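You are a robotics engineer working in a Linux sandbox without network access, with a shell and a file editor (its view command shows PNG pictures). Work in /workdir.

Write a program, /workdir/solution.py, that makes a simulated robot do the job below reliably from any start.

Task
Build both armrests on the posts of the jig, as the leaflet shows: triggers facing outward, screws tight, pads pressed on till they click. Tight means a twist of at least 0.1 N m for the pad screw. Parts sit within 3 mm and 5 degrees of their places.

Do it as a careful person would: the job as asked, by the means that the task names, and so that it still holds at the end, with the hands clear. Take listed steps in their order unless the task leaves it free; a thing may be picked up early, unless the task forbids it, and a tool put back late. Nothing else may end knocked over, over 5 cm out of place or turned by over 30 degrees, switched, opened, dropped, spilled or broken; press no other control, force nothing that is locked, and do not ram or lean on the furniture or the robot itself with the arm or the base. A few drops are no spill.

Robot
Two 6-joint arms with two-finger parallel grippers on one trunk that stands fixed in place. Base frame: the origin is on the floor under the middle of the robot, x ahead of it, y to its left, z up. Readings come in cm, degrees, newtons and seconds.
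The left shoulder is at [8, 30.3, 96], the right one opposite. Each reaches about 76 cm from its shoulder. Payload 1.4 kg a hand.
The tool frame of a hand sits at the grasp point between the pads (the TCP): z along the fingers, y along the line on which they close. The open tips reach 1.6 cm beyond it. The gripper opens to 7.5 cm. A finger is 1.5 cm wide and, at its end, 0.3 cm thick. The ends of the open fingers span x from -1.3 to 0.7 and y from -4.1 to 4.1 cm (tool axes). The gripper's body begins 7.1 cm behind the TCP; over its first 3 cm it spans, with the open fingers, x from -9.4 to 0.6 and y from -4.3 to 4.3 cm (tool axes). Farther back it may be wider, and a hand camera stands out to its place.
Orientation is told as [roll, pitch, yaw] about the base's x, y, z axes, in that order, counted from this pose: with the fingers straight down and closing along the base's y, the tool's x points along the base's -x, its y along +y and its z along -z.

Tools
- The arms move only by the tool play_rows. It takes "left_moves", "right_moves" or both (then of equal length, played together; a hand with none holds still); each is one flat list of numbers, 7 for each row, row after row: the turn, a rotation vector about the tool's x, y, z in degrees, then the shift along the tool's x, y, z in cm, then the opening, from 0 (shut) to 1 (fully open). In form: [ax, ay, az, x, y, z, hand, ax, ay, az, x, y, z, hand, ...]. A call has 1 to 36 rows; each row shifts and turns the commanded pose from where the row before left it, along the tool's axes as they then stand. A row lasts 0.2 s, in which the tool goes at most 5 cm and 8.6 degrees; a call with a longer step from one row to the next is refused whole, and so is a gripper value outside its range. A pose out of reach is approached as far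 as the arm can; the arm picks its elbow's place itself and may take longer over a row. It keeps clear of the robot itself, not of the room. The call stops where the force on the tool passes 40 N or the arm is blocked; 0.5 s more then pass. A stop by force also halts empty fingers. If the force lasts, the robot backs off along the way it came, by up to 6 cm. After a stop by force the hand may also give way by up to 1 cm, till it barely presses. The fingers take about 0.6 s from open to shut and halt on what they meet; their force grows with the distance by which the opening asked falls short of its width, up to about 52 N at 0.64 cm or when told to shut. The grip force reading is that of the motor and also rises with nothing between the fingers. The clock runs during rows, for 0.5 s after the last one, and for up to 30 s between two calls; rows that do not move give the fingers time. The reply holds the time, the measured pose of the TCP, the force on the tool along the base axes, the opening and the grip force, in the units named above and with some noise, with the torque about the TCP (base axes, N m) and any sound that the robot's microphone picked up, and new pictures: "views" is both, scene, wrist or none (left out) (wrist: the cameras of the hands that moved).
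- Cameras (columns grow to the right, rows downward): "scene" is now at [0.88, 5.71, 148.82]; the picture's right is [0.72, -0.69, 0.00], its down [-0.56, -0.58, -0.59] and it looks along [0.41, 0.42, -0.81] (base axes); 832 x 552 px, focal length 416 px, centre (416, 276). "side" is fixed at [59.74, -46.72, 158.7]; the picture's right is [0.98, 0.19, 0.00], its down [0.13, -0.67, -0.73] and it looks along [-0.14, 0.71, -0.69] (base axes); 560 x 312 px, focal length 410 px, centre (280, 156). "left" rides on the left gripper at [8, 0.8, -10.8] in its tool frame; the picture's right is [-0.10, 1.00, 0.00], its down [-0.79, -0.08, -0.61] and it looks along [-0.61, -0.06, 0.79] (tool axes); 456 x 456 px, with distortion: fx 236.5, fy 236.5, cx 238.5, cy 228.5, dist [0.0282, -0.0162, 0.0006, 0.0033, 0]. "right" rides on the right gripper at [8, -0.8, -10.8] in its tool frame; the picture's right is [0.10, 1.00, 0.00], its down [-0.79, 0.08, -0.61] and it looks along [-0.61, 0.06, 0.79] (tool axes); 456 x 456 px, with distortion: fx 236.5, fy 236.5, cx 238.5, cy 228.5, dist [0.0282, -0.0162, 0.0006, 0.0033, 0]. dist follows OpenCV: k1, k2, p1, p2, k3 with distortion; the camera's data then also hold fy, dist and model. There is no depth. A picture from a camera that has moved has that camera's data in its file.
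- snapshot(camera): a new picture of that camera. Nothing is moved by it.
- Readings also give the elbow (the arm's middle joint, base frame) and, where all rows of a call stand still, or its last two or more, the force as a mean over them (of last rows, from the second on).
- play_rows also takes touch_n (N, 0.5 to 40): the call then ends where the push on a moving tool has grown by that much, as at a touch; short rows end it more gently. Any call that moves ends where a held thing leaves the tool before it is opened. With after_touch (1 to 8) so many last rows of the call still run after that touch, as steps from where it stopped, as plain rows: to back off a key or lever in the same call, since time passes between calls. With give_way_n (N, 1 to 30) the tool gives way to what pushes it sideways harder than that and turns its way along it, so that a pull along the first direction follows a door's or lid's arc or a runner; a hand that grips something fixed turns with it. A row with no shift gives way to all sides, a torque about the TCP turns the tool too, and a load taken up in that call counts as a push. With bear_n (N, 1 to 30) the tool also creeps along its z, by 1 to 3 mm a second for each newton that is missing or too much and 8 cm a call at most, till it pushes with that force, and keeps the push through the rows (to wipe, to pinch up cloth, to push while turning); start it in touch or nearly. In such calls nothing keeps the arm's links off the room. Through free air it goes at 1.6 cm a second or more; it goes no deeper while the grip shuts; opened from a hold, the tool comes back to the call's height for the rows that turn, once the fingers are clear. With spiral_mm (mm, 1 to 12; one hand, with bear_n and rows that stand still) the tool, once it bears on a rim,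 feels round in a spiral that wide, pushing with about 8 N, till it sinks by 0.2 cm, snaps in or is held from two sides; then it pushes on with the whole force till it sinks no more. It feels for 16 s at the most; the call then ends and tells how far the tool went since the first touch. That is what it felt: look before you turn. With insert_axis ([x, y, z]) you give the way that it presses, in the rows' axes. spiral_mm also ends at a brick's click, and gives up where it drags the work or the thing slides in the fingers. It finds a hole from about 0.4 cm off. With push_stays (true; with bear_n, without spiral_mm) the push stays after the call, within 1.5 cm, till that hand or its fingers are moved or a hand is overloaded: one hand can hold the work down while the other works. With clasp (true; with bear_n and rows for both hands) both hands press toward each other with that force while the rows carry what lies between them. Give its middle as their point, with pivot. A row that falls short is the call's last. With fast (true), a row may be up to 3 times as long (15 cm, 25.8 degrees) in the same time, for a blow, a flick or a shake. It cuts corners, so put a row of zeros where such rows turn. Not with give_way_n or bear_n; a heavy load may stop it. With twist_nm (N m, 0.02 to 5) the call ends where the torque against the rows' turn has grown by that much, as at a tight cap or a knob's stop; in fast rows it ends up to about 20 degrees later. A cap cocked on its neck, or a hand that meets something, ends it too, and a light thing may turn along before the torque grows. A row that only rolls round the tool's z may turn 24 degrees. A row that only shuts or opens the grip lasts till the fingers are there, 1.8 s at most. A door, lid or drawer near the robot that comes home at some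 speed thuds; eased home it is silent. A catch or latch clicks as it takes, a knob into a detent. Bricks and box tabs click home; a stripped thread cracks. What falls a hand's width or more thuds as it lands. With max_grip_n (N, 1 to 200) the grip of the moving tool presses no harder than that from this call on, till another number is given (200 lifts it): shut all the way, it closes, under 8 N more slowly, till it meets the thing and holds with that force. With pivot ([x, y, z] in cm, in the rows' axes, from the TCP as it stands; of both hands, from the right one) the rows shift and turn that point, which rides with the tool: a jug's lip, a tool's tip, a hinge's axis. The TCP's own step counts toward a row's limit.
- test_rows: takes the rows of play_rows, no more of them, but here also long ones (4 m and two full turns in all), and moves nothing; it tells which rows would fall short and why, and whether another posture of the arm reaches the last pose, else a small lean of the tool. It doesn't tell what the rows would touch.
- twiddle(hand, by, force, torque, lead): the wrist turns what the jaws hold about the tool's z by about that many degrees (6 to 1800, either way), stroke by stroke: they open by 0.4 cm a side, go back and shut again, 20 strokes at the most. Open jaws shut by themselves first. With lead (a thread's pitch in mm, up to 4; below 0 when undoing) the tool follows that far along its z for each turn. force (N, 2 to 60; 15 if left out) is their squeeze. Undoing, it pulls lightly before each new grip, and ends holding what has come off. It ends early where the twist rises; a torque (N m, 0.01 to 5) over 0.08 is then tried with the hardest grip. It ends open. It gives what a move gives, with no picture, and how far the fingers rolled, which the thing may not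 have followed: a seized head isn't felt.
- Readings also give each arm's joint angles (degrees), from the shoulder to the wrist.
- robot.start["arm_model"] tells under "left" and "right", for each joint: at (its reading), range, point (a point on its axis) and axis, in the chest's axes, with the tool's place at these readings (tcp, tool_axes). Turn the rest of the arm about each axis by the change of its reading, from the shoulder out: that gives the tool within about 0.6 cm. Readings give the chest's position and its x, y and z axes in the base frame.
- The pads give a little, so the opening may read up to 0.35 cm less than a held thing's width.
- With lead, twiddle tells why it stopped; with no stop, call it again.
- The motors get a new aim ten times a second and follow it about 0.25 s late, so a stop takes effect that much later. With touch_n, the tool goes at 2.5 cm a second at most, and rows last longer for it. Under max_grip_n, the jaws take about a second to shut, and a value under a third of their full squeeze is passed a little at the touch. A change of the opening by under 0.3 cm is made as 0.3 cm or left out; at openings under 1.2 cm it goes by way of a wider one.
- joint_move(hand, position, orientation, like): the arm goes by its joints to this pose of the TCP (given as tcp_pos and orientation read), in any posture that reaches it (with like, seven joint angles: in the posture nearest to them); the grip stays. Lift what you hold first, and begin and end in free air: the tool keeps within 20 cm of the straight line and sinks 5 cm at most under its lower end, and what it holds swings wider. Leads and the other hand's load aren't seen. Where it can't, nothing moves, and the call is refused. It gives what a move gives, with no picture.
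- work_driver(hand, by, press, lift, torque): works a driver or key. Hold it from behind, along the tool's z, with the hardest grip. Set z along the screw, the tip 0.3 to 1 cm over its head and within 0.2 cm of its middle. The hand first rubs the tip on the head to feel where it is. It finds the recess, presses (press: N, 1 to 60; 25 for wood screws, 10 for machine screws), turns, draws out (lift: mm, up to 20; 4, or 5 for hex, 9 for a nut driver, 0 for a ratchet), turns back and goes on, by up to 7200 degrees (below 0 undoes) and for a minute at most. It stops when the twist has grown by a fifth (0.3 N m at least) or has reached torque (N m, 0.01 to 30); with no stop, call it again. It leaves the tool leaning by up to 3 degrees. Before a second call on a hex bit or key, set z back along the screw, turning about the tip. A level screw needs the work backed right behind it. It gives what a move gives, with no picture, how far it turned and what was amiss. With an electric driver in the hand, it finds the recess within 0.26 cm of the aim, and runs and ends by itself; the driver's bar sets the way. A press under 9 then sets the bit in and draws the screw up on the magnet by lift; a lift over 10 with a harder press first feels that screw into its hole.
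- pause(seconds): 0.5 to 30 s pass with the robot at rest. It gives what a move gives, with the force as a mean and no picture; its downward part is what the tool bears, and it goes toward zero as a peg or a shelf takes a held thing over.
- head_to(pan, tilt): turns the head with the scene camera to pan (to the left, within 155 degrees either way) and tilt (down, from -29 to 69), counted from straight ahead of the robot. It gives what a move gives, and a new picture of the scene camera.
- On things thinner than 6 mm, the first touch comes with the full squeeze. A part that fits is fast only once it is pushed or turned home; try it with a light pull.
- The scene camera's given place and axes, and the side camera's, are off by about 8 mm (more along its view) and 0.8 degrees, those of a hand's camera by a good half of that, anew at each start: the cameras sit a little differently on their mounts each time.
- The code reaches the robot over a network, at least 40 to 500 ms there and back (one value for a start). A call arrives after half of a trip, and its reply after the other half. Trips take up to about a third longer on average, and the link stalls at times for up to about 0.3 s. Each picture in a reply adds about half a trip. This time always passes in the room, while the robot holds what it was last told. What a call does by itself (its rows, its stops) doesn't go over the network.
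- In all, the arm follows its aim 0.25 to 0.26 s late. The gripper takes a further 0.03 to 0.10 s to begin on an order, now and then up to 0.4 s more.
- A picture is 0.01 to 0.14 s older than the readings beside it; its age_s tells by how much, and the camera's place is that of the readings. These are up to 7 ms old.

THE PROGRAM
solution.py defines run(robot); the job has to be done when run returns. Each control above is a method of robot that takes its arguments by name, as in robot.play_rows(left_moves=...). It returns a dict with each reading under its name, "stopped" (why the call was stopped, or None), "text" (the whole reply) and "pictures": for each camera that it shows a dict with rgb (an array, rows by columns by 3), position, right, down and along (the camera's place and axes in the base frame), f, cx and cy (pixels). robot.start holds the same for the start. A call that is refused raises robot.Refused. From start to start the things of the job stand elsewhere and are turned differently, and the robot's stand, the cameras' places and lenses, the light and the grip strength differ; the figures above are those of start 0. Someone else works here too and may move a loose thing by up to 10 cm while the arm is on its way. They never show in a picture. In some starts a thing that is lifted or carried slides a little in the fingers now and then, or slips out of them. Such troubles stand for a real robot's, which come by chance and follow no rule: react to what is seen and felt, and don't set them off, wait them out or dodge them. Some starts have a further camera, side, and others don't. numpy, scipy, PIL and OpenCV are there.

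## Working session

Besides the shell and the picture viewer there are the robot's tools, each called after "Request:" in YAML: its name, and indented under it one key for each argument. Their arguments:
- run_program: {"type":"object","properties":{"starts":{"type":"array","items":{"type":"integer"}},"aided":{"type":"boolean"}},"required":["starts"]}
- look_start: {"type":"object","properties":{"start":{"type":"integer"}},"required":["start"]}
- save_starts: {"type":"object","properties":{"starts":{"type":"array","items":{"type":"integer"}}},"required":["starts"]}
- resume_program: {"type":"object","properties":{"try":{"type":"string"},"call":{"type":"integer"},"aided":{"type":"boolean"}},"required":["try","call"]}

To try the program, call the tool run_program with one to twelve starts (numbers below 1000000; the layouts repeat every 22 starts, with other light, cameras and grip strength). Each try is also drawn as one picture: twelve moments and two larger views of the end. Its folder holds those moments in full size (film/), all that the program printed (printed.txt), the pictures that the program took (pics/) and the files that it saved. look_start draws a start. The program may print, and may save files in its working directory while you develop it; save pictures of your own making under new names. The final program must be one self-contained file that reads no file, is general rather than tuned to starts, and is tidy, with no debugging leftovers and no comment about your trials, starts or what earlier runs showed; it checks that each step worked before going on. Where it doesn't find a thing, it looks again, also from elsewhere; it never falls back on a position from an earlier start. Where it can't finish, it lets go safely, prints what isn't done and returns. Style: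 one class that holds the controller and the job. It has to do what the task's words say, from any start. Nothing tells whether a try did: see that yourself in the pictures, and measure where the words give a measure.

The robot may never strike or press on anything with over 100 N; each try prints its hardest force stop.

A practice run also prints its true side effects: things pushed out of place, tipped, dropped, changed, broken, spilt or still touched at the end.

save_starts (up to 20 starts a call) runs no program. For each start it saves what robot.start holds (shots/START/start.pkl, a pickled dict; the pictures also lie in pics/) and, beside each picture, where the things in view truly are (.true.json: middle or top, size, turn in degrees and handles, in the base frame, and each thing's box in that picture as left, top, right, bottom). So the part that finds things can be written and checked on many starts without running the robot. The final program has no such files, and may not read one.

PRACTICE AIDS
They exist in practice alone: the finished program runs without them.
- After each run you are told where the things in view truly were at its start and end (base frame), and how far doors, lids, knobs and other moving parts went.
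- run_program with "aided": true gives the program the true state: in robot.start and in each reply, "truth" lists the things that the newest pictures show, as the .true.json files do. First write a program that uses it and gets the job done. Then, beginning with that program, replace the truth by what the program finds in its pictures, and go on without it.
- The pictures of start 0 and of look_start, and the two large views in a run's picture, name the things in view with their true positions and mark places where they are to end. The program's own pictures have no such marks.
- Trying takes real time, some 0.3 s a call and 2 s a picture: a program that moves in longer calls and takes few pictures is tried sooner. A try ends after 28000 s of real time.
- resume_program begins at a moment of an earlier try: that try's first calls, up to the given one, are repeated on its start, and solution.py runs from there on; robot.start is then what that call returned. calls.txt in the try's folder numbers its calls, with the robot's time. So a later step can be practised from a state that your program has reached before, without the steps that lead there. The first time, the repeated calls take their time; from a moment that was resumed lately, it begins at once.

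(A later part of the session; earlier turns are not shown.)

Request:
run_program:
  starts: [44,48,46,50,51,54,56,58,59,60,62,63]
  aided: true

```text
start 44: the program ran to its end; ended at 2988 s after 968 calls; force stops 0; side effects: none; picture: runs/068_start44/film.png
truly, at the start (base frame, cm): arm column middle [53.2, 47.9, 78.2], turned 48.0 degrees; height trigger middle [26.8, 25.3, 74.8], turned 42.0 degrees; trigger spring middle [38.7, 48.8, 74.9], turned 171.0 degrees; pad plate middle [36.1, 60.2, 74.5], turned -79.0 degrees; arm column middle [47.5, 9.8, 78.2], turned -137.0 degrees; height trigger middle [32.9, 18.8, 74.8], turned -41.0 degrees; trigger spring middle [41.4, 15.6, 74.9], turned 41.0 degrees; pad plate middle [64.1, 21.6, 74.5], turned 52.0 degrees; pad screw middle [26.5, 30.7, 74.4], turned -60.0 degrees; pad screw middle [55.6, 20.0, 74.4], turned -3.0 degrees; arm pad middle [14.4, 65.3, 75.4], turned 147.0 degrees; pad screw middle [47.1, 15.9, 74.4], turned -155.0 degrees; pad screw middle [60.9, 37.3, 74.4], turned -163.0 degrees; arm pad middle [79.4, 14.6, 75.4], turned 148.0 degrees
truly, at the end (base frame, cm): arm column middle [43.6, 42.1, 81.7], turned 135.0 degrees; height trigger middle [42.7, 43.1, 85.1], turned 134.0 degrees; pad plate middle [43.5, 42.1, 86.4], turned -44.0 degrees; arm column middle [53.4, 32.2, 81.7], turned -46.0 degrees; height trigger middle [54.4, 31.3, 85.1], turned -46.0 degrees; pad plate middle [53.4, 32.3, 86.4], turned 135.0 degrees; arm pad middle [43.5, 42.1, 87.3], turned 136.0 degrees; arm pad middle [79.4, 14.6, 75.4], turned 148.0 degrees; cross screwdriver middle [75.8, 30.2, 84.1], turned -45.0 degrees; edge strip middle [80.0, 3.6, 74.4], turned -45.0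 degrees; electric cross screwdriver middle [69.9, 36.7, 89.9], turned -45.0 degrees; back slat middle [84.6, 1.1, 75.4], turned 45.0 degrees; back slat middle [88.1, -2.4, 75.4], turned 45.0 degrees; back slat middle [91.6, -5.9, 75.4], turned 45.0 degrees; back slat middle [95.2, -9.5, 75.4], turned 45.0 degrees
truly, parts that move: way bar (green end pushed in: it drives in; red: o slides from -5 (shut) to 5 (open) mm: 5 at the start, 5 to 5 on the way, 5 at the end; electric cross screwdriver shaft turns from 0 (shut) to 360 (open) degrees: 0 at the start, -9662.3 to 0.2 on the way, -9662 at the end
Setback while trying to mount a column: a part is no longer where it was
Setback while trying to mount a column: the screw is not in the fingers
Setback while trying to mount a column: a part is no longer where it was
Setback while trying to mount a column: a part is no longer where it was
Setback while trying to mount a column: the screw is not in the fingers
Setback while trying to mount a pad: no hand gets at the pad
Setback while trying to mount a pad: no hand gets at the pad
Setback while trying to mount a pad: no hand gets at the pad

start 48: the program ran to its end; ended at 2813 s after 1016 calls; force stops 0; side effects: none; picture: runs/068_start48/film.png
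truly, at the start (base frame, cm): arm column middle [58.1, 27.5, 78.2], turned 154.0 degrees; height trigger middle [36.6, 5.4, 74.8], turned 42.0 degrees; pad plate middle [35.7, 20.1, 74.5], turned -159.0 degrees; arm column middle [62.6, -35.0, 78.2], turned 179.0 degrees; height trigger middle [46.5, 14.4, 74.8], turned 38.0 degrees; trigger spring middle [37.1, -11.1, 74.9], turned 28.0 degrees; pad plate middle [57.0, -25.0, 74.5], turned -92.0 degrees; pad screw middle [47.9, -20.2, 74.4], turned -49.0 degrees; arm pad middle [42.5, 46.0, 75.4], turned 128.0 degrees; pad screw middle [43.5, 20.3, 74.4], turned 167.0 degrees; pad screw middle [46.7, -9.3, 74.4], turned 114.0 degrees; arm pad middle [47.2, -35.6, 75.4], turned -102.0 degrees; edge strip middle [59.1, -44.0, 74.4], turned -90.0 degrees; back slat middle [60.6, -49.0, 75.4], turned 0.0 degrees; back slat middle [60.6, -54.0, 75.4], turned 0.0 degrees; back slat middle [60.6, -59.0, 75.4], turned 0.0 degrees
truly, at the end (base frame, cm): arm column middle [60.6, 9.0, 81.7], turned 90.0 degrees; height trigger middle [60.6, -6.4, 85.1], turned -89.0 degrees; pad plate middle [60.5, 8.9, 86.4], turned -90.0 degrees; arm column middle [60.6, -5.0, 81.7], turned -90.0 degrees; height trigger middle [60.6, 10.3, 85.1], turned 90.0 degrees; pad plate middle [60.5, -4.9, 86.4], turned -90.0 degrees; arm pad middle [60.5, 8.9, 87.3], turned 90.0 degrees; arm pad middle [60.5, -4.9, 87.3], turned -90.0 degrees
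truly, parts that move: way bar (green end pushed in: it drives in; red: o slides from -5 (shut) to 5 (open) mm: 5 at the start, 5 to 5 on the way, 5 at the end; electric cross screwdriver shaft turns from 0 (shut) to 360 (open) degrees: 0 at the start, -9885.6 to 0 on the way, -9885.6 at the end
Setback while trying to mount a column: a part is no longer where it was
Setback while trying to tighten the screws: the right hand is held up

start 46: the program ran to its end; ended at 4586 s after 1038 calls; force stops 0; side effects: br slat2 was pushed out of place; br slat2 is still touched; picture: runs/068_start46/film.png
truly, at the start (base frame, cm): arm column middle [44.4, 17.4, 78.2], turned 140.0 degrees; height trigger middle [37.6, -0.9, 74.8], turned -13.0 degrees; trigger spring middle [65.1, 9.4, 74.9], turned -171.0 degrees; pad plate middle [58.0, 16.3, 74.5], turned -92.0 degrees; arm column middle [57.2, -18.1, 78.2], turned -64.0 degrees; height trigger middle [45.3, -21.4, 74.8], turned -50.0 degrees; trigger spring middle [31.7, -7.5, 74.9], turned -93.0 degrees; pad plate middle [38.2, -22.4, 74.5], turned 1.0 degrees; pad screw middle [47.4, -2.3, 74.4], turned 169.0 degrees; pad screw middle [40.1, 7.8, 74.4], turned 124.0 degrees; arm pad middle [49.1, 39.5, 75.4], turned -34.0 degrees; pad screw middle [36.7, -12.5, 74.4], turned 52.0 degrees; arm pad middle [49.4, -39.5, 75.4], turned -98.0 degrees; short gas lift middle [36.6, 71.5, 84.1], turned -90.0 degrees; cross screwdriver middle [55.5, 70.2, 84.1], turned -90.0 degrees; electric cross screwdriver middle [70.0, -18.8, 89.9], turned -90.0 degrees
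truly, at the end (base frame, cm): arm column middle [55.6, 4.0, 81.7], turned 90.0 degrees; height trigger middle [55.5, -11.4, 85.1], turned -90.0 degrees; trigger spring middle [73.3, 24.4, 74.6], turned -8.0 degrees; pad plate middle [58.0, 16.3, 74.5], turned -92.0 degrees; arm column middle [55.6, -10.0, 81.7], turned -90.0 degrees; height trigger middle [55.7, 5.3, 85.1], turned 90.0 degrees; trigger spring middle [55.5, -10.0, 85.8], turned -105.0 degrees; pad plate middle [38.2, -22.4, 74.5], turned 1.0 degrees; pad screw middle [27.7, 16.7, 74.4], turned -169.0 degrees; arm pad middle [49.1, 39.5, 75.4], turned -34.0 degrees; arm pad middle [49.3, -39.3, 75.4], turned -97.0 degrees; edge strip middle [51.3, -45.0, 74.4], turned -83.0 degrees; back slat middle [55.6, -59.0, 75.4], turned 0.0 degrees; back slat middle [46.9, -52.2, 75.4], turned 9.0 degrees; back slat middle [55.6, -64.0, 75.4], turned 0.0 degrees; back slat middle [55.6, -69.0, 75.4], turned 0.0 degrees
truly, parts that move: way bar (green end pushed in: it drives in; red: o slides from -5 (shut) to 5 (open) mm: 5 at the start, 5 to 5 on the way, 5 at the end; electric cross screwdriver shaft turns from 0 (shut) to 360 (open) degrees: 0 at the start, 0 to 0 on the way, 0 at the end
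Setback while trying to mount a spring: the spring is not in the fingers
Setback while trying to mount a spring: no spring was found
Setback while trying to mount a spring: no spring was found
Setback while trying to mount a spring: no spring was found
Setback while trying to mount a spring: no spring was found
Setback while trying to mount a spring: the spring is no longer where it was
Setback while trying to mount a spring: the spring is not in the fingers
Setback while trying to mount a spring: the spring is not in the fingers

start 50: the program ran to its end; ended at 1984 s after 820 calls; force stops 0; side effects: none; picture: runs/068_start50/film.png
truly, at the start (base frame, cm): arm column middle [35.5, 24.4, 78.2], turned 167.0 degrees; height trigger middle [39.1, 35.4, 74.8], turned 81.0 degrees; trigger spring middle [46.3, 16.9, 74.9], turned -45.0 degrees; pad plate middle [50.2, 33.0, 74.5], turned -87.0 degrees; arm column middle [58.3, -11.7, 78.2], turned 118.0 degrees; height trigger middle [35.2, 2.7, 74.8], turned 127.0 degrees; trigger spring middle [46.6, 12.4, 74.9], turned -155.0 degrees; pad plate middle [57.7, -20.0, 74.5], turned -88.0 degrees; pad screw middle [53.0, 30.0, 74.4], turned -96.0 degrees; pad screw middle [65.2, 6.2, 74.4], turned -87.0 degrees; arm pad middle [55.3, 49.2, 75.4], turned -12.0 degrees; pad screw middle [32.2, -3.9, 74.4], turned 156.0 degrees; pad screw middle [43.3, 23.3, 74.4], turned -52.0 degrees; arm pad middle [55.6, -32.0, 75.4], turned -93.0 degrees; edge strip middle [54.1, -39.0, 74.4], turned -90.0 degrees; back slat middle [55.6, -44.0, 75.4], turned 0.0 degrees
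truly, at the end (base frame, cm): arm column middle [55.6, 13.9, 81.7], turned 90.0 degrees; height trigger middle [55.6, -1.4, 85.1], turned -90.0 degrees; pad plate middle [55.7, 14.0, 86.4], turned -89.0 degrees; arm column middle [55.6, -0.1, 81.7], turned -90.0 degrees; height trigger middle [55.6, 15.3, 85.1], turned 90.0 degrees; pad plate middle [55.6, 0.0, 86.4], turned -90.0 degrees; arm pad middle [55.7, 14.0, 87.3], turned -89.0 degrees; arm pad middle [55.6, 0.0, 87.3], turned -90.0 degrees
truly, parts that move: way bar (green end pushed in: it drives in; red: o slides from -5 (shut) to 5 (open) mm: 5 at the start, 5 to 5 on the way, 5 at the end; electric cross screwdriver shaft turns from 0 (shut) to 360 (open) degrees: 0 at the start, -9591.3 to 0.3 on the way, -9591.3 at the end

start 51: the program ran to its end; ended at 3507 s after 926 calls; force stops 0; side effects: none; picture: runs/068_start51/film.png
truly, at the start (base frame, cm): arm column middle [45.8, 10.4, 78.2], turned -106.0 degrees; height trigger middle [33.4, 2.4, 74.8], turned -93.0 degrees; trigger spring middle [55.2, 11.0, 74.9], turned 106.0 degrees; pad plate middle [55.7, 19.2, 74.5], turned -86.0 degrees; arm column middle [48.7, -23.8, 78.2], turned -83.0 degrees; height trigger middle [29.5, -31.8, 74.8], turned -118.0 degrees; trigger spring middle [45.2, 0.8, 74.9], turned -39.0 degrees; pad plate middle [53.6, -32.7, 74.5], turned -88.0 degrees; pad screw middle [32.0, 25.4, 74.4], turned 139.0 degrees; pad screw middle [57.1, 18.0, 75.1], turned 52.0 degrees; arm pad middle [51.8, 36.2, 75.4], turned 32.0 degrees; pad screw middle [28.7, 10.5, 74.4], turned 135.0 degrees; arm pad middle [55.3, -44.9, 75.4], turned 92.0 degrees; edge strip middle [54.1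, -54.0, 74.4], turned -90.0 degrees; back slat middle [55.6, -59.0, 75.4], turned 0.0 degrees; back slat middle [55.6, -64.0, 75.4], turned 0.0 degrees
truly, at the end (base frame, cm): arm column middle [55.6, -1.0, 81.7], turned 91.0 degrees; height trigger middle [55.5, -16.4, 85.1], turned -90.0 degrees; trigger spring middle [55.7, -1.0, 85.8], turned 93.0 degrees; pad plate middle [55.7, -15.0, 86.4], turned 89.0 degrees; arm column middle [55.6, -15.0, 81.7], turned -90.0 degrees; height trigger middle [55.6, 0.3, 85.1], turned 91.0 degrees; pad plate middle [55.7, -1.1, 86.4], turned -88.0 degrees; arm pad middle [51.8, 36.2, 75.4], turned 32.0 degrees; arm pad middle [55.3, -44.9, 75.4], turned 92.0 degrees; leaflet middle [80.5, 9.9, 87.3], turned -83.0 degrees; cross screwdriver middle [55.5, 65.3, 84.1], turned -90.0 degrees
truly, parts that move: way bar (green end pushed in: it drives in; red: o slides from -5 (shut) to 5 (open) mm: 5 at the start, 5 to 5 on the way, 5 at the end; electric cross screwdriver shaft turns from 0 (shut) to 360 (open) degrees: 0 at the start, 0 to 0 on the way, -0 at the end
Setback while trying to mount a column: the screw is no longer where it was
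Setback while trying to mount a column: the column is no longer where it was
Setback while trying to mount a screw: no hand gets at the screw
Setback while trying to mount a screw: no hand gets at the screw
Setback while trying to mount a screw: no hand gets at the screw
Setback while trying to mount a screw: no hand gets at the screw
Setback while trying to mount a screw: no hand gets at the screw
Setback while trying to mount a screw: no screw was found

start 54: the program ran to its end; ended at 2379 s after 882 calls; force stops 0; side effects: none; picture: runs/068_start54/film.png
truly, at the start (base frame, cm): arm column middle [43.3, 15.0, 78.2], turned -94.0 degrees; height trigger middle [24.2, 10.8, 74.8], turned 37.0 degrees; trigger spring middle [35.0, -10.2, 74.9], turned 34.0 degrees; pad plate middle [62.8, 21.9, 74.5], turned 91.0 degrees; arm column middle [66.1, -0.9, 78.2], turned 141.0 degrees; height trigger middle [35.3, -31.5, 74.8], turned -153.0 degrees; trigger spring middle [52.1, -28.6, 74.9], turned -121.0 degrees; pad plate middle [52.8, -19.8, 74.5], turned -96.0 degrees; pad screw middle [68.7, 8.6, 74.4], turned 41.0 degrees; pad screw middle [53.8, 17.3, 74.4], turned 104.0 degrees; arm pad middle [57.2, 38.6, 75.4], turned 39.0 degrees; pad screw middle [48.5, -13.7, 74.4], turned -100.0 degrees; arm pad middle [48.2, -39.3, 75.4], turned -83.0 degrees; edge strip middle [54.1, -49.0, 74.4], turned -90.0 degrees; back slat middle [55.6, -54.0, 75.4], turned 0.0 degrees; back slat middle [55.6, -59.0, 75.4], turned 0.0 degrees
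truly, at the end (base frame, cm): arm column middle [55.6, -10.0, 81.7], turned -90.0 degrees; height trigger middle [55.6, -11.3, 85.1], turned -90.0 degrees; pad plate middle [55.5, 3.9, 86.4], turned 90.0 degrees; arm column middle [55.6, 4.0, 81.7], turned 90.0 degrees; height trigger middle [55.6, 5.3, 85.1], turned 90.0 degrees; pad plate middle [55.6, -9.9, 86.4], turned -91.0 degrees; arm pad middle [55.5, 3.9, 87.3], turned 90.0 degrees; arm pad middle [55.6, -9.9, 87.3], turned -91.0 degrees
truly, parts that move: way bar (green end pushed in: it drives in; red: o slides from -5 (shut) to 5 (open) mm: 5 at the start, 5 to 5 on the way, 5 at the end; electric cross screwdriver shaft turns from 0 (shut) to 360 (open) degrees: 0 at the start, -9709.6 to 0 on the way, -9709.2 at the end
Setback while trying to mount a column: the column is not in the fingers
Setback while trying to mount a plate: the plate is no longer where it was

start 56: the program ran to its end; ended at 2292 s after 878 calls; force stops 0; side effects: none; picture: runs/068_start56/film.png
truly, at the start (base frame, cm): arm column middle [51.2, 33.4, 78.2], turned 56.0 degrees; height trigger middle [49.2, -26.6, 74.8], turned -43.0 degrees; trigger spring middle [51.1, -18.6, 74.9], turned 17.0 degrees; pad plate middle [59.3, 10.5, 74.5], turned -67.0 degrees; arm column middle [41.5, -28.9, 78.2], turned -162.0 degrees; height trigger middle [30.7, -30.3, 74.8], turned -26.0 degrees; trigger spring middle [71.4, -20.4, 74.9], turned 43.0 degrees; pad plate middle [56.0, -37.4, 74.5], turned 74.0 degrees; pad screw middle [47.4, 11.0, 74.4], turned -39.0 degrees; arm pad middle [59.2, 21.4, 75.4], turned -94.0 degrees; pad screw middle [38.9, -8.9, 74.4], turned -150.0 degrees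; pad screw middle [55.5, -29.2, 74.4], turned -16.0 degrees; arm pad middle [50.7, -51.3, 75.4], turned -85.0 degrees; short gas lift middle [41.6, 61.5, 84.1], turned -90.0 degrees; plate screw middle [38.5, 71.5, 75.8], turned -90.0 degrees; cross screwdriver middle [60.5, 60.2, 84.1], turned -90.0 degrees
truly, at the end (base frame, cm): arm column middle [60.6, -6.0, 81.7], turned 90.0 degrees; height trigger middle [60.5, -4.7, 85.1], turned 90.0 degrees; pad plate middle [60.5, -20.0, 86.4], turned -92.0 degrees; arm column middle [60.6, -20.0, 81.7], turned -90.0 degrees; height trigger middle [60.6, -21.4, 85.1], turned -90.0 degrees; pad plate middle [60.5, -6.0, 86.4], turned 90.0 degrees; arm pad middle [60.5, -6.0, 87.3], turned -90.0 degrees; arm pad middle [60.5, -20.0, 87.3], turned -92.0 degrees
truly, parts that move: way bar (green end pushed in: it drives in; red: o slides from -5 (shut) to 5 (open) mm: 5 at the start, 5 to 5 on the way, 5 at the end; electric cross screwdriver shaft turns from 0 (shut) to 360 (open) degrees: 0 at the start, -9652.6 to 0 on the way, -9652.5 at the end

start 58: the program ran to its end; ended at 2404 s after 831 calls; force stops 0; side effects: none; picture: runs/068_start58/film.png
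truly, at the start (base frame, cm): arm column middle [54.2, 31.7, 78.2], turned -125.0 degrees; height trigger middle [42.3, 20.0, 74.8], turned -30.0 degrees; trigger spring middle [31.6, 13.2, 74.9], turned 105.0 degrees; pad plate middle [57.7, 21.4, 74.5], turned -102.0 degrees; arm column middle [57.4, -16.2, 78.2], turned 69.0 degrees; height trigger middle [43.8, -16.8, 74.8], turned 89.0 degrees; trigger spring middle [41.7, -26.1, 74.9], turned -49.0 degrees; pad plate middle [54.7, -25.4, 74.5], turned -86.0 degrees; pad screw middle [66.5, 13.4, 74.4], turned -91.0 degrees; pad screw middle [43.6, 14.0, 74.4], turned 78.0 degrees; arm pad middle [55.8, 49.9, 75.4], turned -115.0 degrees; pad screw middle [53.2, -26.9, 75.1], turned 69.0 degrees; pad screw middle [38.6, -12.0, 74.4], turned -152.0 degrees; arm pad middle [40.0, -36.8, 75.4], turned 82.0 degrees; edge strip middle [54.1, -44.0, 74.4], turned -90.0 degrees; back slat middle [55.6, -49.0, 75.4], turned 0.0 degrees
truly, at the end (base frame, cm): arm column middle [55.6, -5.0, 81.7], turned -90.0 degrees; height trigger middle [55.6, -6.3, 85.1], turned -90.0 degrees; pad plate middle [55.5, 8.9, 86.4], turned -89.0 degrees; arm column middle [55.6, 8.9, 81.7], turned 90.0 degrees; height trigger middle [55.6, 10.3, 85.1], turned 90.0 degrees; pad plate middle [55.6, -5.0, 86.4], turned -92.0 degrees; arm pad middle [55.5, 8.9, 87.3], turned -89.0 degrees; arm pad middle [55.6, -5.0, 87.3], turned 88.0 degrees
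truly, parts that move: way bar (green end pushed in: it drives in; red: o slides from -5 (shut) to 5 (open) mm: 5 at the start, 5 to 5 on the way, 5 at the end; electric cross screwdriver shaft turns from 0 (shut) to 360 (open) degrees: 0 at the start, 0 to 0 on the way, 0 at the end
Setback while trying to mount a column: the screw is not in the fingers

start 59: the program ran to its end; ended at 4231 s after 1075 calls; force stops 0; side effects: none; picture: runs/068_start59/film.png
truly, at the start (base frame, cm): arm column middle [53.0, 12.6, 78.2], turned -160.0 degrees; height trigger middle [28.6, 18.0, 74.8], turned -32.0 degrees; trigger spring middle [37.9, 25.6, 74.9], turned 23.0 degrees; pad plate middle [51.2, 24.0, 74.5], turned -90.0 degrees; arm column middle [44.3, -20.6, 78.2], turned 93.0 degrees; height trigger middle [31.6, -25.9, 74.8], turned 36.0 degrees; trigger spring middle [32.3, -20.9, 74.9], turned 37.0 degrees; pad plate middle [53.4, -29.0, 74.5], turned -87.0 degrees; pad screw middle [59.8, -19.1, 74.4], turned -14.0 degrees; pad screw middle [48.5, 3.3, 74.4], turned 9.0 degrees; arm pad middle [53.7, 39.2, 75.4], turned -43.0 degrees; pad screw middle [46.9, 23.7, 74.7], turned 77.0 degrees; pad screw middle [37.8, -15.6, 74.4], turned 172.0 degrees; arm pad middle [40.6, -40.0, 75.4], turned -109.0 degrees; short gas lift middle [36.6, 71.5, 84.1], turned -90.0 degrees; cross screwdriver middle [55.5, 70.2, 84.1], turned -90.0 degrees
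truly, at the end (base frame, cm): arm column middle [55.6, -10.0, 81.7], turned -90.0 degrees; height trigger middle [55.5, -11.4, 85.1], turned -90.0 degrees; trigger spring middle [55.6, -10.1, 85.8], turned 0.0 degrees; pad plate middle [55.7, 4.1, 86.4], turned -90.0 degrees; arm column middle [55.6, 4.0, 81.7], turned 90.0 degrees; height trigger middle [55.6, 5.4, 85.1], turned 91.0 degrees; trigger spring middle [55.6, 4.0, 85.8], turned 85.0 degrees; pad plate middle [55.5, -10.0, 86.4], turned -89.0 degrees; arm pad middle [53.7, 39.2, 75.4], turned -43.0 degrees; arm pad middle [40.6, -40.0, 75.4], turned -109.0 degrees; short gas lift middle [36.6, 71.5, 84.1], turned -90.0 degrees; cross screwdriver middle [55.5, 70.2, 84.1], turned -90.0 degrees; way bar (green end pushed in: it drives in; red: o middle [55.1, 78.7, 84.8], slid to 0.5 (shut -0.5, open 0.5); electric cross screwdriver shaft middle [55.6, 78.7, 79.5], turned to -0.0 degrees (shut 0.0, open 360.0); electric cross screwdriver middle [55.5, 78.7, 89.9], turned -90.0 degrees; plate screw middle [33.5, 81.5, 75.8], turned -90.0 degrees
truly, parts that move: way bar (green end pushed in: it drives in; red: o slides from -5 (shut) to 5 (open) mm: 5 at the start, 5 to 5 on the way, 5 at the end; electric cross screwdriver shaft turns from 0 (shut) to 360 (open) degrees: 0 at the start, 0 to 0 on the way, -0 at the end
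Setback while trying to mount a column: the column is no longer where it was
Setback while trying to mount a screw: no screw was found
Setback while trying to mount a screw: no screw was found

start 60: the program ran to its end; ended at 3041 s after 1391 calls; force stops 0; side effects: ar drivers power is still touched; picture: runs/068_start60/film.png
truly, at the start (base frame, cm): arm column middle [54.6, 29.1, 78.2], turned -65.0 degrees; height trigger middle [37.9, -3.2, 74.8], turned -99.0 degrees; trigger spring middle [33.1, 7.7, 74.9], turned 142.0 degrees; pad plate middle [38.0, 29.5, 74.5], turned 90.0 degrees; arm column middle [66.0, -0.7, 78.2], turned -72.0 degrees; height trigger middle [28.5, -21.0, 74.8], turned -66.0 degrees; trigger spring middle [46.3, -16.2, 74.9], turned 79.0 degrees; pad plate middle [55.8, -21.5, 74.5], turned -85.0 degrees; pad screw middle [32.4, -10.8, 74.4], turned 143.0 degrees; pad screw middle [58.2, -9.5, 74.4], turned 109.0 degrees; arm pad middle [59.0, 38.5, 75.4], turned -83.0 degrees; pad screw middle [43.0, -9.4, 74.4], turned 149.0 degrees; pad screw middle [42.7, 18.9, 74.4], turned 155.0 degrees; arm pad middle [60.8, -30.0, 75.4], turned 87.0 degrees; edge strip middle [54.1, -39.0, 74.4], turned -90.0 degrees; back slat middle [55.6, -44.0, 75.4], turned 0.0 degrees
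truly, at the end (base frame, cm): arm column middle [55.6, 0.0, 81.7], turned -90.0 degrees; height trigger middle [55.6, -1.4, 85.1], turned -89.0 degrees; trigger spring middle [55.7, 14.0, 85.8], turned 133.0 degrees; pad plate middle [53.7, 10.7, 86.1], turned 27.0 degrees; arm column middle [55.6, 14.0, 81.7], turned 89.0 degrees; height trigger middle [55.7, 15.3, 85.1], turned 89.0 degrees; pad plate middle [55.5, -0.1, 86.4], turned -89.0 degrees; pad screw middle [59.2, 0.0, 86.3], turned -157.0 degrees; arm pad middle [59.0, 38.5, 75.4], turned -83.0 degrees; arm pad middle [60.8, -30.0, 75.4], turned 87.0 degrees; way bar (green end pushed in: it drives in; red: o middle [58.6, 13.4, 94.5], slid to 0.5 (shut -0.5, open 0.5); electric cross screwdriver middle [58.9, 13.6, 99.6], turned -50.0 degrees; electric cross screwdriver shaft middle [59.1, 13.8, 89.2], turned to -99696.2 degrees (shut 0.0, open 360.0); leaflet middle [84.0, 26.2, 87.3], turned -95.0 degrees; cross screwdriver middle [70.0, -17.3, 84.1], turned -90.0 degrees
truly, parts that move: electric cross screwdriver shaft turns from 0 (shut) to 360 (open) degrees: 0 at the start, -99696.2 to 0.1 on the way, -99696.2 at the end; way bar (green end pushed in: it drives in; red: o slides from -5 (shut) to 5 (open) mm: 5 at the start, 5 to 5 on the way, 5 at the end
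Setback while trying to mount a trigger: the trigger is no longer where it was
Setback while trying to tighten the screws: the right hand is held up
Setback while trying to tighten the screws: the right hand is held up
Setback while trying to tighten the screws: the right hand is held up
Setback while trying to tighten the screws: the right hand is held up

start 62: the program ran to its end; ended at 3739 s after 910 calls; force stops 0; side effects: none; picture: runs/068_start62/film.png
truly, at the start (base frame, cm): arm column middle [42.8, 54.7, 78.2], turned -59.0 degrees; height trigger middle [27.1, 40.0, 74.8], turned 83.0 degrees; trigger spring middle [24.6, 48.5, 74.9], turned -162.0 degrees; pad plate middle [35.4, 57.8, 74.5], turned -49.0 degrees; arm column middle [61.9, 29.3, 78.2], turned -139.0 degrees; height trigger middle [51.9, 12.4, 74.8], turned 131.0 degrees; trigger spring middle [51.4, 21.3, 74.9], turned -9.0 degrees; pad plate middle [67.9, 17.9, 74.5], turned -40.0 degrees; pad screw middle [55.4, 46.5, 74.4], turned 69.0 degrees; arm pad middle [19.0, 68.9, 75.4], turned 148.0 degrees; pad screw middle [20.8, 33.7, 74.4], turned 34.0 degrees; pad screw middle [52.1, 6.1, 74.4], turned 134.0 degrees; arm pad middle [64.1, -0.5, 75.4], turned -57.0 degrees
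truly, at the end (base frame, cm): arm column middle [53.4, 32.2, 81.7], turned -45.0 degrees; height trigger middle [54.3, 31.3, 85.1], turned -45.0 degrees; trigger spring middle [43.5, 42.0, 85.8], turned 135.0 degrees; pad plate middle [43.5, 42.0, 86.4], turned -45.0 degrees; arm column middle [43.5, 42.1, 81.7], turned 135.0 degrees; height trigger middle [42.6, 43.0, 85.1], turned 135.0 degrees; pad plate middle [53.4, 32.2, 86.4], turned -45.0 degrees; arm pad middle [19.0, 68.9, 75.4], turned 148.0 degrees; arm pad middle [64.1, -0.5, 75.4], turned -57.0 degrees; cross screwdriver middle [-3.4, 88.9, 84.1], turned -45.0 degrees; leaflet middle [49.6, 74.4, 87.3], turned -41.0 degrees; way bar (green end pushed in: it drives in; red: o middle [-9.7, 94.6, 84.8], slid to 0.5 (shut -0.5, open 0.5); electric cross screwdriver shaft middle [-9.3, 95.0, 79.5], turned to -0.0 degrees (shut 0.0, open 360.0); electric cross screwdriver middle [-9.4, 94.9, 89.9], turned -45.0 degrees; short gas lift middle [-17.6, 76.4, 84.1], turned -45.0 degrees
truly, parts that move: way bar (green end pushed in: it drives in; red: o slides from -5 (shut) to 5 (open) mm: 5 at the start, 5 to 5 on the way, 5 at the end; electric cross screwdriver shaft turns from 0 (shut) to 360 (open) degrees: 0 at the start, 0 to 0 on the way, -0 at the end
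Setback while trying to mount a spring: the spring is no longer where it was
Setback while trying to mount a plate: the plate is not in the fingers
Setback while trying to mount a screw: the screw is not in the fingers
Setback while trying to mount a screw: no screw was found
Setback while trying to mount a screw: no screw was found

start 63: the program did not end by itself; ended at 2139 s after 417 calls; force stops 0; side effects: none; picture: runs/068_start63/film.png
truly, at the start (base frame, cm): arm column middle [49.5, 39.4, 78.2], turned -4.0 degrees; height trigger middle [34.6, 22.5, 74.8], turned 14.0 degrees; trigger spring middle [48.1, -6.7, 74.9], turned 94.0 degrees; pad plate middle [61.2, 22.3, 74.5], turned -94.0 degrees; arm column middle [66.5, 2.7, 78.2], turned -164.0 degrees; height trigger middle [33.0, -0.1, 74.8], turned 43.0 degrees; trigger spring middle [53.7, -45.3, 74.9], turned 122.0 degrees; pad plate middle [48.3, -27.9, 74.5], turned -95.0 degrees; pad screw middle [42.8, 7.9, 74.4], turned 46.0 degrees; pad screw middle [57.1, -20.2, 74.4], turned -56.0 degrees; arm pad middle [64.6, 39.9, 75.4], turned 11.0 degrees; pad screw middle [36.8, -14.0, 74.4], turned -141.0 degrees; pad screw middle [38.6, 18.4, 74.4], turned 140.0 degrees; arm pad middle [49.7, -36.8, 75.4], turned 90.0 degrees; edge strip middle [54.1, -49.0, 74.4], turned -90.0 degrees; back slat middle [55.6, -54.0, 75.4], turned 0.0 degrees
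truly, at the end (base frame, cm): arm column middle [49.5, 39.4, 78.2], turned -4.0 degrees; height trigger middle [34.6, 22.5, 74.8], turned 14.0 degrees; trigger spring middle [35.7, 16.6, 74.9], turned 164.0 degrees; pad plate middle [61.2, 22.3, 74.5], turned -94.0 degrees; arm column middle [66.5, 2.7, 78.2], turned -164.0 degrees; height trigger middle [33.0, -0.1, 74.8], turned 43.0 degrees; trigger spring middle [53.7, -45.3, 74.9], turned 122.0 degrees; pad plate middle [48.3, -27.9, 74.5], turned -95.0 degrees; arm pad middle [64.6, 39.9, 75.4], turned 11.0 degrees; pad screw middle [38.6, 18.4, 74.4], turned 140.0 degrees; arm pad middle [49.7, -36.8, 75.4], turned 90.0 degrees
truly, parts that move: way bar (green end pushed in: it drives in; red: o slides from -5 (shut) to 5 (open) mm: 5 at the start, 5 to 5 on the way, 5 at the end; electric cross screwdriver shaft turns from 0 (shut) to 360 (open) degrees: 0 at the start, 0 to 0 on the way, 0 at the end
Setback while trying to mount a column: no column was found
Setback while trying to mount a column: no column was found
Setback while trying to mount a column: no column was found
Setback while trying to mount a column: no column was found
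Setback while trying to mount a column: no column was found
Setback while trying to mount a column: no column was found
Setback while trying to mount a column: no column was found
```

```bash
cd /workdir && python3 sm.py 068
```

```text
068_44: inv51 G 
   !!53 a part is no longer where it was
   G sc>~ N@56 
   !!63 the screw is not in the fingers
   G 
   !!77 a part is no longer where it was
   G 
   !!127 a part is no longer where it was
   G sc>~ 
   !!139 the screw is not in the fingers
   G sc>~ coL1/33 co>~ coL1/32 trL2/31 trL4/93 spL1/29 spL1/26 plL1/44 pl>~ plL1/29 sc>~ sc> sc> scL1/38 scL1/27(@671 0.44 0.17 0.77) scL0/27 scL1/34 scL1/44 T1 T1 T1 T1 
   !!917 no hand gets at the pad
   paL1/30 snap@960 
   !!963 no hand gets at the pad
   
   !!968 no hand gets at the pad
   HALTED @968 t=2987 real=3765 cpu=388
068_46: inv46 G sc> coL1/31 coR1/32 trR1/21 tr> trL1/27 spR1/38 stop@252(2 (left hand): the held thing left the tool; the comman) 
   !!252 the spring is not in the fingers
   N@359 
   !!429 no spring was found
   
   !!592 no spring was found
   
   !!687 no spring was found
   
   !!828 no spring was found
   N@864 RAKE@907 sp> 
   !!980 the spring is no longer where it was
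   sp> 
   !!1003 the spring is not in the fingers
   sp> 
   !!1038 the spring is not in the fingers
   HALTED @1038 t=4586 real=4351 cpu=728
068_48: inv85 G RAKE@86 G RAKE@101 G 
   !!117 a part is no longer where it was
   G RAKE@126 G RAKE@138 coL1/40 co>~ coR3/51 trL4/54 trR1/34 spL1/26 spR1/22 plL1/30 plR1/28 sc> sc> sc> scL1/36 scL1/36 scL1/29 sc>~ scR1/32 stop@715(8 (right hand): the arm was blocked; the commanded pose) stop@717(8 (right hand): the arm was blocked; the commanded pose) stop@718(2 (right hand): the arm was blocked; the commanded pose) 
   !!718 the right hand is held up
   stop@761(8 (right hand): the arm was blocked; the commanded pose) stop@786(2 (right hand): the arm was blocked; the commanded pose) T2 T1 T1 T1 paL1/27(@950 0.95 0.28 0.16) snap@965 paR1/28(@997 0.96 0.23 0.19) stop@1006(6 (right hand): the arm was blocked (hand on something ) stop@1009(6 (right hand): the arm was blocked (hand on something ) stop@1012(6 (right hand): the arm was blocked (hand on something ) DONE @1016 t=2813 real=3884 cpu=545
068_50: inv51 G sc>~ coL1/25 co> coL1/30 trL1/28 tr> trR2/31 spL1/25 spL1/25 plL1/36 plR1/37 scL1/36 scR1/32 sc> scR1/44 scR1/36 stop@555(2 (right hand): the arm was blocked; the commanded pose) stop@556(2 (right hand): the arm was blocked; the commanded pose) T1 stop@595(2 (right hand): the arm was blocked; the commanded pose) stop@596(2 (right hand): the arm was blocked; the commanded pose) T1 stop@636(2 (right hand): the arm was blocked; the commanded pose) stop@637(2 (right hand): the arm was blocked; the commanded pose) T1 stop@671(2 (right hand): the arm was blocked; the commanded pose) T1 paL1/31 snap@756 paR2/40 snap@816 DONE @820 t=1984 real=2917 cpu=200
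068_51: inv67 G sc>~ 
   !!73 the screw is no longer where it was
   coR1/31 co> 
   !!182 the column is no longer where it was
   co> coR1/29 trR1/44 tr> trL3/44 spL1/38 r r spR1/30(@421 0.92 0.15 0.08) pl> tip@435 pl> tip@468 plR1/29 plR1/31 r scL1/32(@579 0.68 0.23 0.68) r r r r r r r r r r scL4/124 sc>~ sc> scR1/32 
   !!788 no hand gets at the screw
   
   !!791 no hand gets at the screw
   
   !!794 no hand gets at the screw
   
   !!798 no hand gets at the screw
   
   !!802 no hand gets at the screw
   
   !!926 no screw was found
   HALTED @926 t=3506 real=3907 cpu=468
068_54: inv44 G sc>~ G RAKE@66 G sc>~ coR2/33 co>~ 
   !!162 the column is not in the fingers
   co> co> coL2/31 trR1/27 tr> trL1/28 spR1/24 spL1/28 
   !!358 the plate is no longer where it was
   plR1/47 plL1/36 sc> sc> scR1/37 sc> scL1/26(@562 0.70 0.21 0.61) r scL1/27(@591 0.57 0.21 0.79) scL1/28 T1 T1 T1 T1 paL1/28(@822 0.90 0.22 0.16) stop@837(6 (left hand): the arm was blocked (hand on something o) paR1/26 snap@879 DONE @882 t=2379 real=3252 cpu=336
068_56: inv38 G sp>~ N@48 co> coR2/40 co> coR1/40 trR3/45 tr> trR1/21 spR1/30 spR1/31 plR1/26 plR1/37 r scR1/39 sc>~ sc> scL1/26 sc> r scR1/45 scR1/34(@602 0.70 0.25 0.64) T1 T1 T1 T1 pa> paR1/28(@809 0.96 0.30 0.12) snap@825 paR1/30 stop@865(6 (right hand): the arm was blocked (hand on something ) stop@868(6 (right hand): the arm was blocked (hand on something ) stop@871(6 (right hand): the arm was blocked (hand on something ) stop@874(6 (right hand): the arm was blocked (hand on something ) DONE @878 t=2292 real=3084 cpu=257
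068_58: inv61 G sc>~ 
   !!69 the screw is not in the fingers
   G sc>~ coL1/36 coR1/32 trL2/59 trR2/41 spR1/31 spR1/26 pl> tip@353 plL1/31 plR1/32 scR1/28 sc> scR1/27(@516 0.65 0.23 0.93) scL1/33 r r scR1/41 T1 T1 T1 T1 paL1/27(@784 0.97 0.22 0.16) snap@793 paR1/25(@822 0.93 0.21 0.11) snap@828 DONE @831 t=2404 real=3111 cpu=246
068_59: inv54 G sc>~ 
   !!80 the column is no longer where it was
   co> coR3/58 coR1/36 trL6/75 trR3/45 spL1/28 r r r r spR2/79(@438 0.68 0.10 0.01) plL2/35 plR1/38 sc> sc>~ r r scL1/54(@681 0.77 0.26 0.72) r r r r r scL2/81 sc> scR1/29 N@861 
   !!881 no screw was found
   
   !!998 no screw was found
   HALTED @1075 t=4231 real=4501 cpu=461
068_60: inv52 coL1/28 co> N@92 coL1/31 tr> 
   !!133 the trigger is no longer where it was
   trR1/26 tr> trL6/95 spL1/31 spR1/29 plL1/31 plR1/30 sc> r scR1/36(@457 0.77 0.24 0.76) scR1/23 sc> scL1/42(@540 0.58 0.32 0.66) scL1/32 stop@625(1 (right hand): the arm was blocked; the commanded pose) stop@626(3 (right hand): the arm was blocked; the commanded pose) stop@627(3 (right hand): the arm was blocked; the commanded pose) stop@665(1 (right hand): the arm was blocked; the commanded pose) stop@676(1 (right hand): the arm was blocked; the commanded pose) stop@689(8 (right hand): the arm was blocked; the commanded pose) stop@690(2 (right hand): the arm was blocked; the commanded pose) 
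   !!691 the right hand is held up
   stop@767(1 (right hand): the arm was blocked; the commanded pose) stop@786(10 (right hand): the arm was blocked; the commanded pos) stop@787(2 (right hand): the arm was blocked; the commanded pose) stop@803(6 (right hand): the arm was blocked; the commanded pose) stop@804(2 (right hand): the arm was blocked; the commanded pose) stop@838(1 (right hand): the arm was blocked; the commanded pose) stop@839(3 (right hand): the arm was blocked; the commanded pose) stop@846(1 (right hand): the arm was blocked; the commanded pose) stop@863(8 (right hand): the arm was blocked; the commanded pose) stop@865(8 (right hand): the arm was blocked; the commanded pose) stop@866(2 (right hand): the arm was blocked; the commanded pose) stop@867(9 (right hand): the arm was blocked; the commanded pose) stop@868(2 (right hand): the arm was blocked; the commanded pose) stop@869(9 (right hand): the arm was blocked; the commanded pose) stop@874(8 (right hand): the arm was blocked; the commanded pose) stop@875(2 (right hand): the arm was blocked; the commanded pose) 
   !!876 the right hand is held up
   stop@1027(1 (right hand): the arm was blocked; the commanded pose) stop@1028(3 (right hand): the arm was blocked; the commanded pose) stop@1035(1 (right hand): the arm was blocked; the commanded pose) stop@1079(1 (right hand): the arm was blocked; the commanded pose) stop@1099(8 (right hand): the arm was blocked; the commanded pose) stop@1100(2 (right hand): the arm was blocked; the commanded pose) stop@1101(9 (right hand): the arm was blocked; the commanded pose) 
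   !!1103 the right hand is held up
   stop@1185(1 (right hand): the arm was blocked; the commanded pose) stop@1186(3 (right hand): the arm was blocked; the commanded pose) stop@1187(3 (right hand): the arm was blocked; the commanded pose) stop@1216(6 (right hand): the arm was blocked; the commanded pose) stop@1218(8 (right hand): the arm was blocked; the commanded pose) stop@1220(8 (right hand): the arm was blocked; the commanded pose) 
   !!1221 the right hand is held up
   stop@1279(8 (right hand): the arm was blocked; the commanded pose) stop@1291(8 (right hand): the arm was blocked; the commanded pose) stop@1292(2 (right hand): the arm was blocked; the commanded pose) stop@1293(9 (right hand): the arm was blocked; the commanded pose) stop@1294(2 (right hand): the arm was blocked; the commanded pose) stop@1295(9 (right hand): the arm was blocked; the commanded pose) stop@1296(2 (right hand): the arm was blocked; the commanded pose) stop@1297(9 (right hand): the arm was blocked; the commanded pose) stop@1298(2 (right hand): the arm was blocked; the commanded pose) stop@1326(1 (right hand): the arm was blocked; the commanded pose) stop@1352(6 (right hand): the arm was blocked; the commanded pose) stop@1353(2 (right hand): the arm was blocked; the commanded pose) stop@1384(1 (right hand): the arm was blocked; the commanded pose) stop@1385(3 (right hand): the arm was blocked; the commanded pose) HALTED @1391 t=3041 real=4502 cpu=337
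068_62: inv55 G sc>~ coL1/30 co> coL1/30 tr>~ trL1/33 tr> trL1/27 spL1/22(@292 0.95 0.13 0.03) 
   !!300 the spring is no longer where it was
   spL1/30 plL1/30 pl>~ 
   !!380 the plate is not in the fingers
   plL1/31 RAKE@418 sc> sc>~ stop@461(16 (left hand): the held thing left the tool; the comma) 
   !!461 the screw is not in the fingers
   thud@462 sc> N@538 r r scL1/43 scL1/30 scL1/47 
   !!731 no screw was found
   
   !!843 no screw was found
   HALTED @910 t=3738 real=4509 cpu=644
068_63: inv104 G sp> 
   !!149 no column was found
   
   !!201 no column was found
   
   !!240 no column was found
   
   !!286 no column was found
   
   !!328 no column was found
   
   !!371 no column was found
   
   !!415 no column was found
  
```

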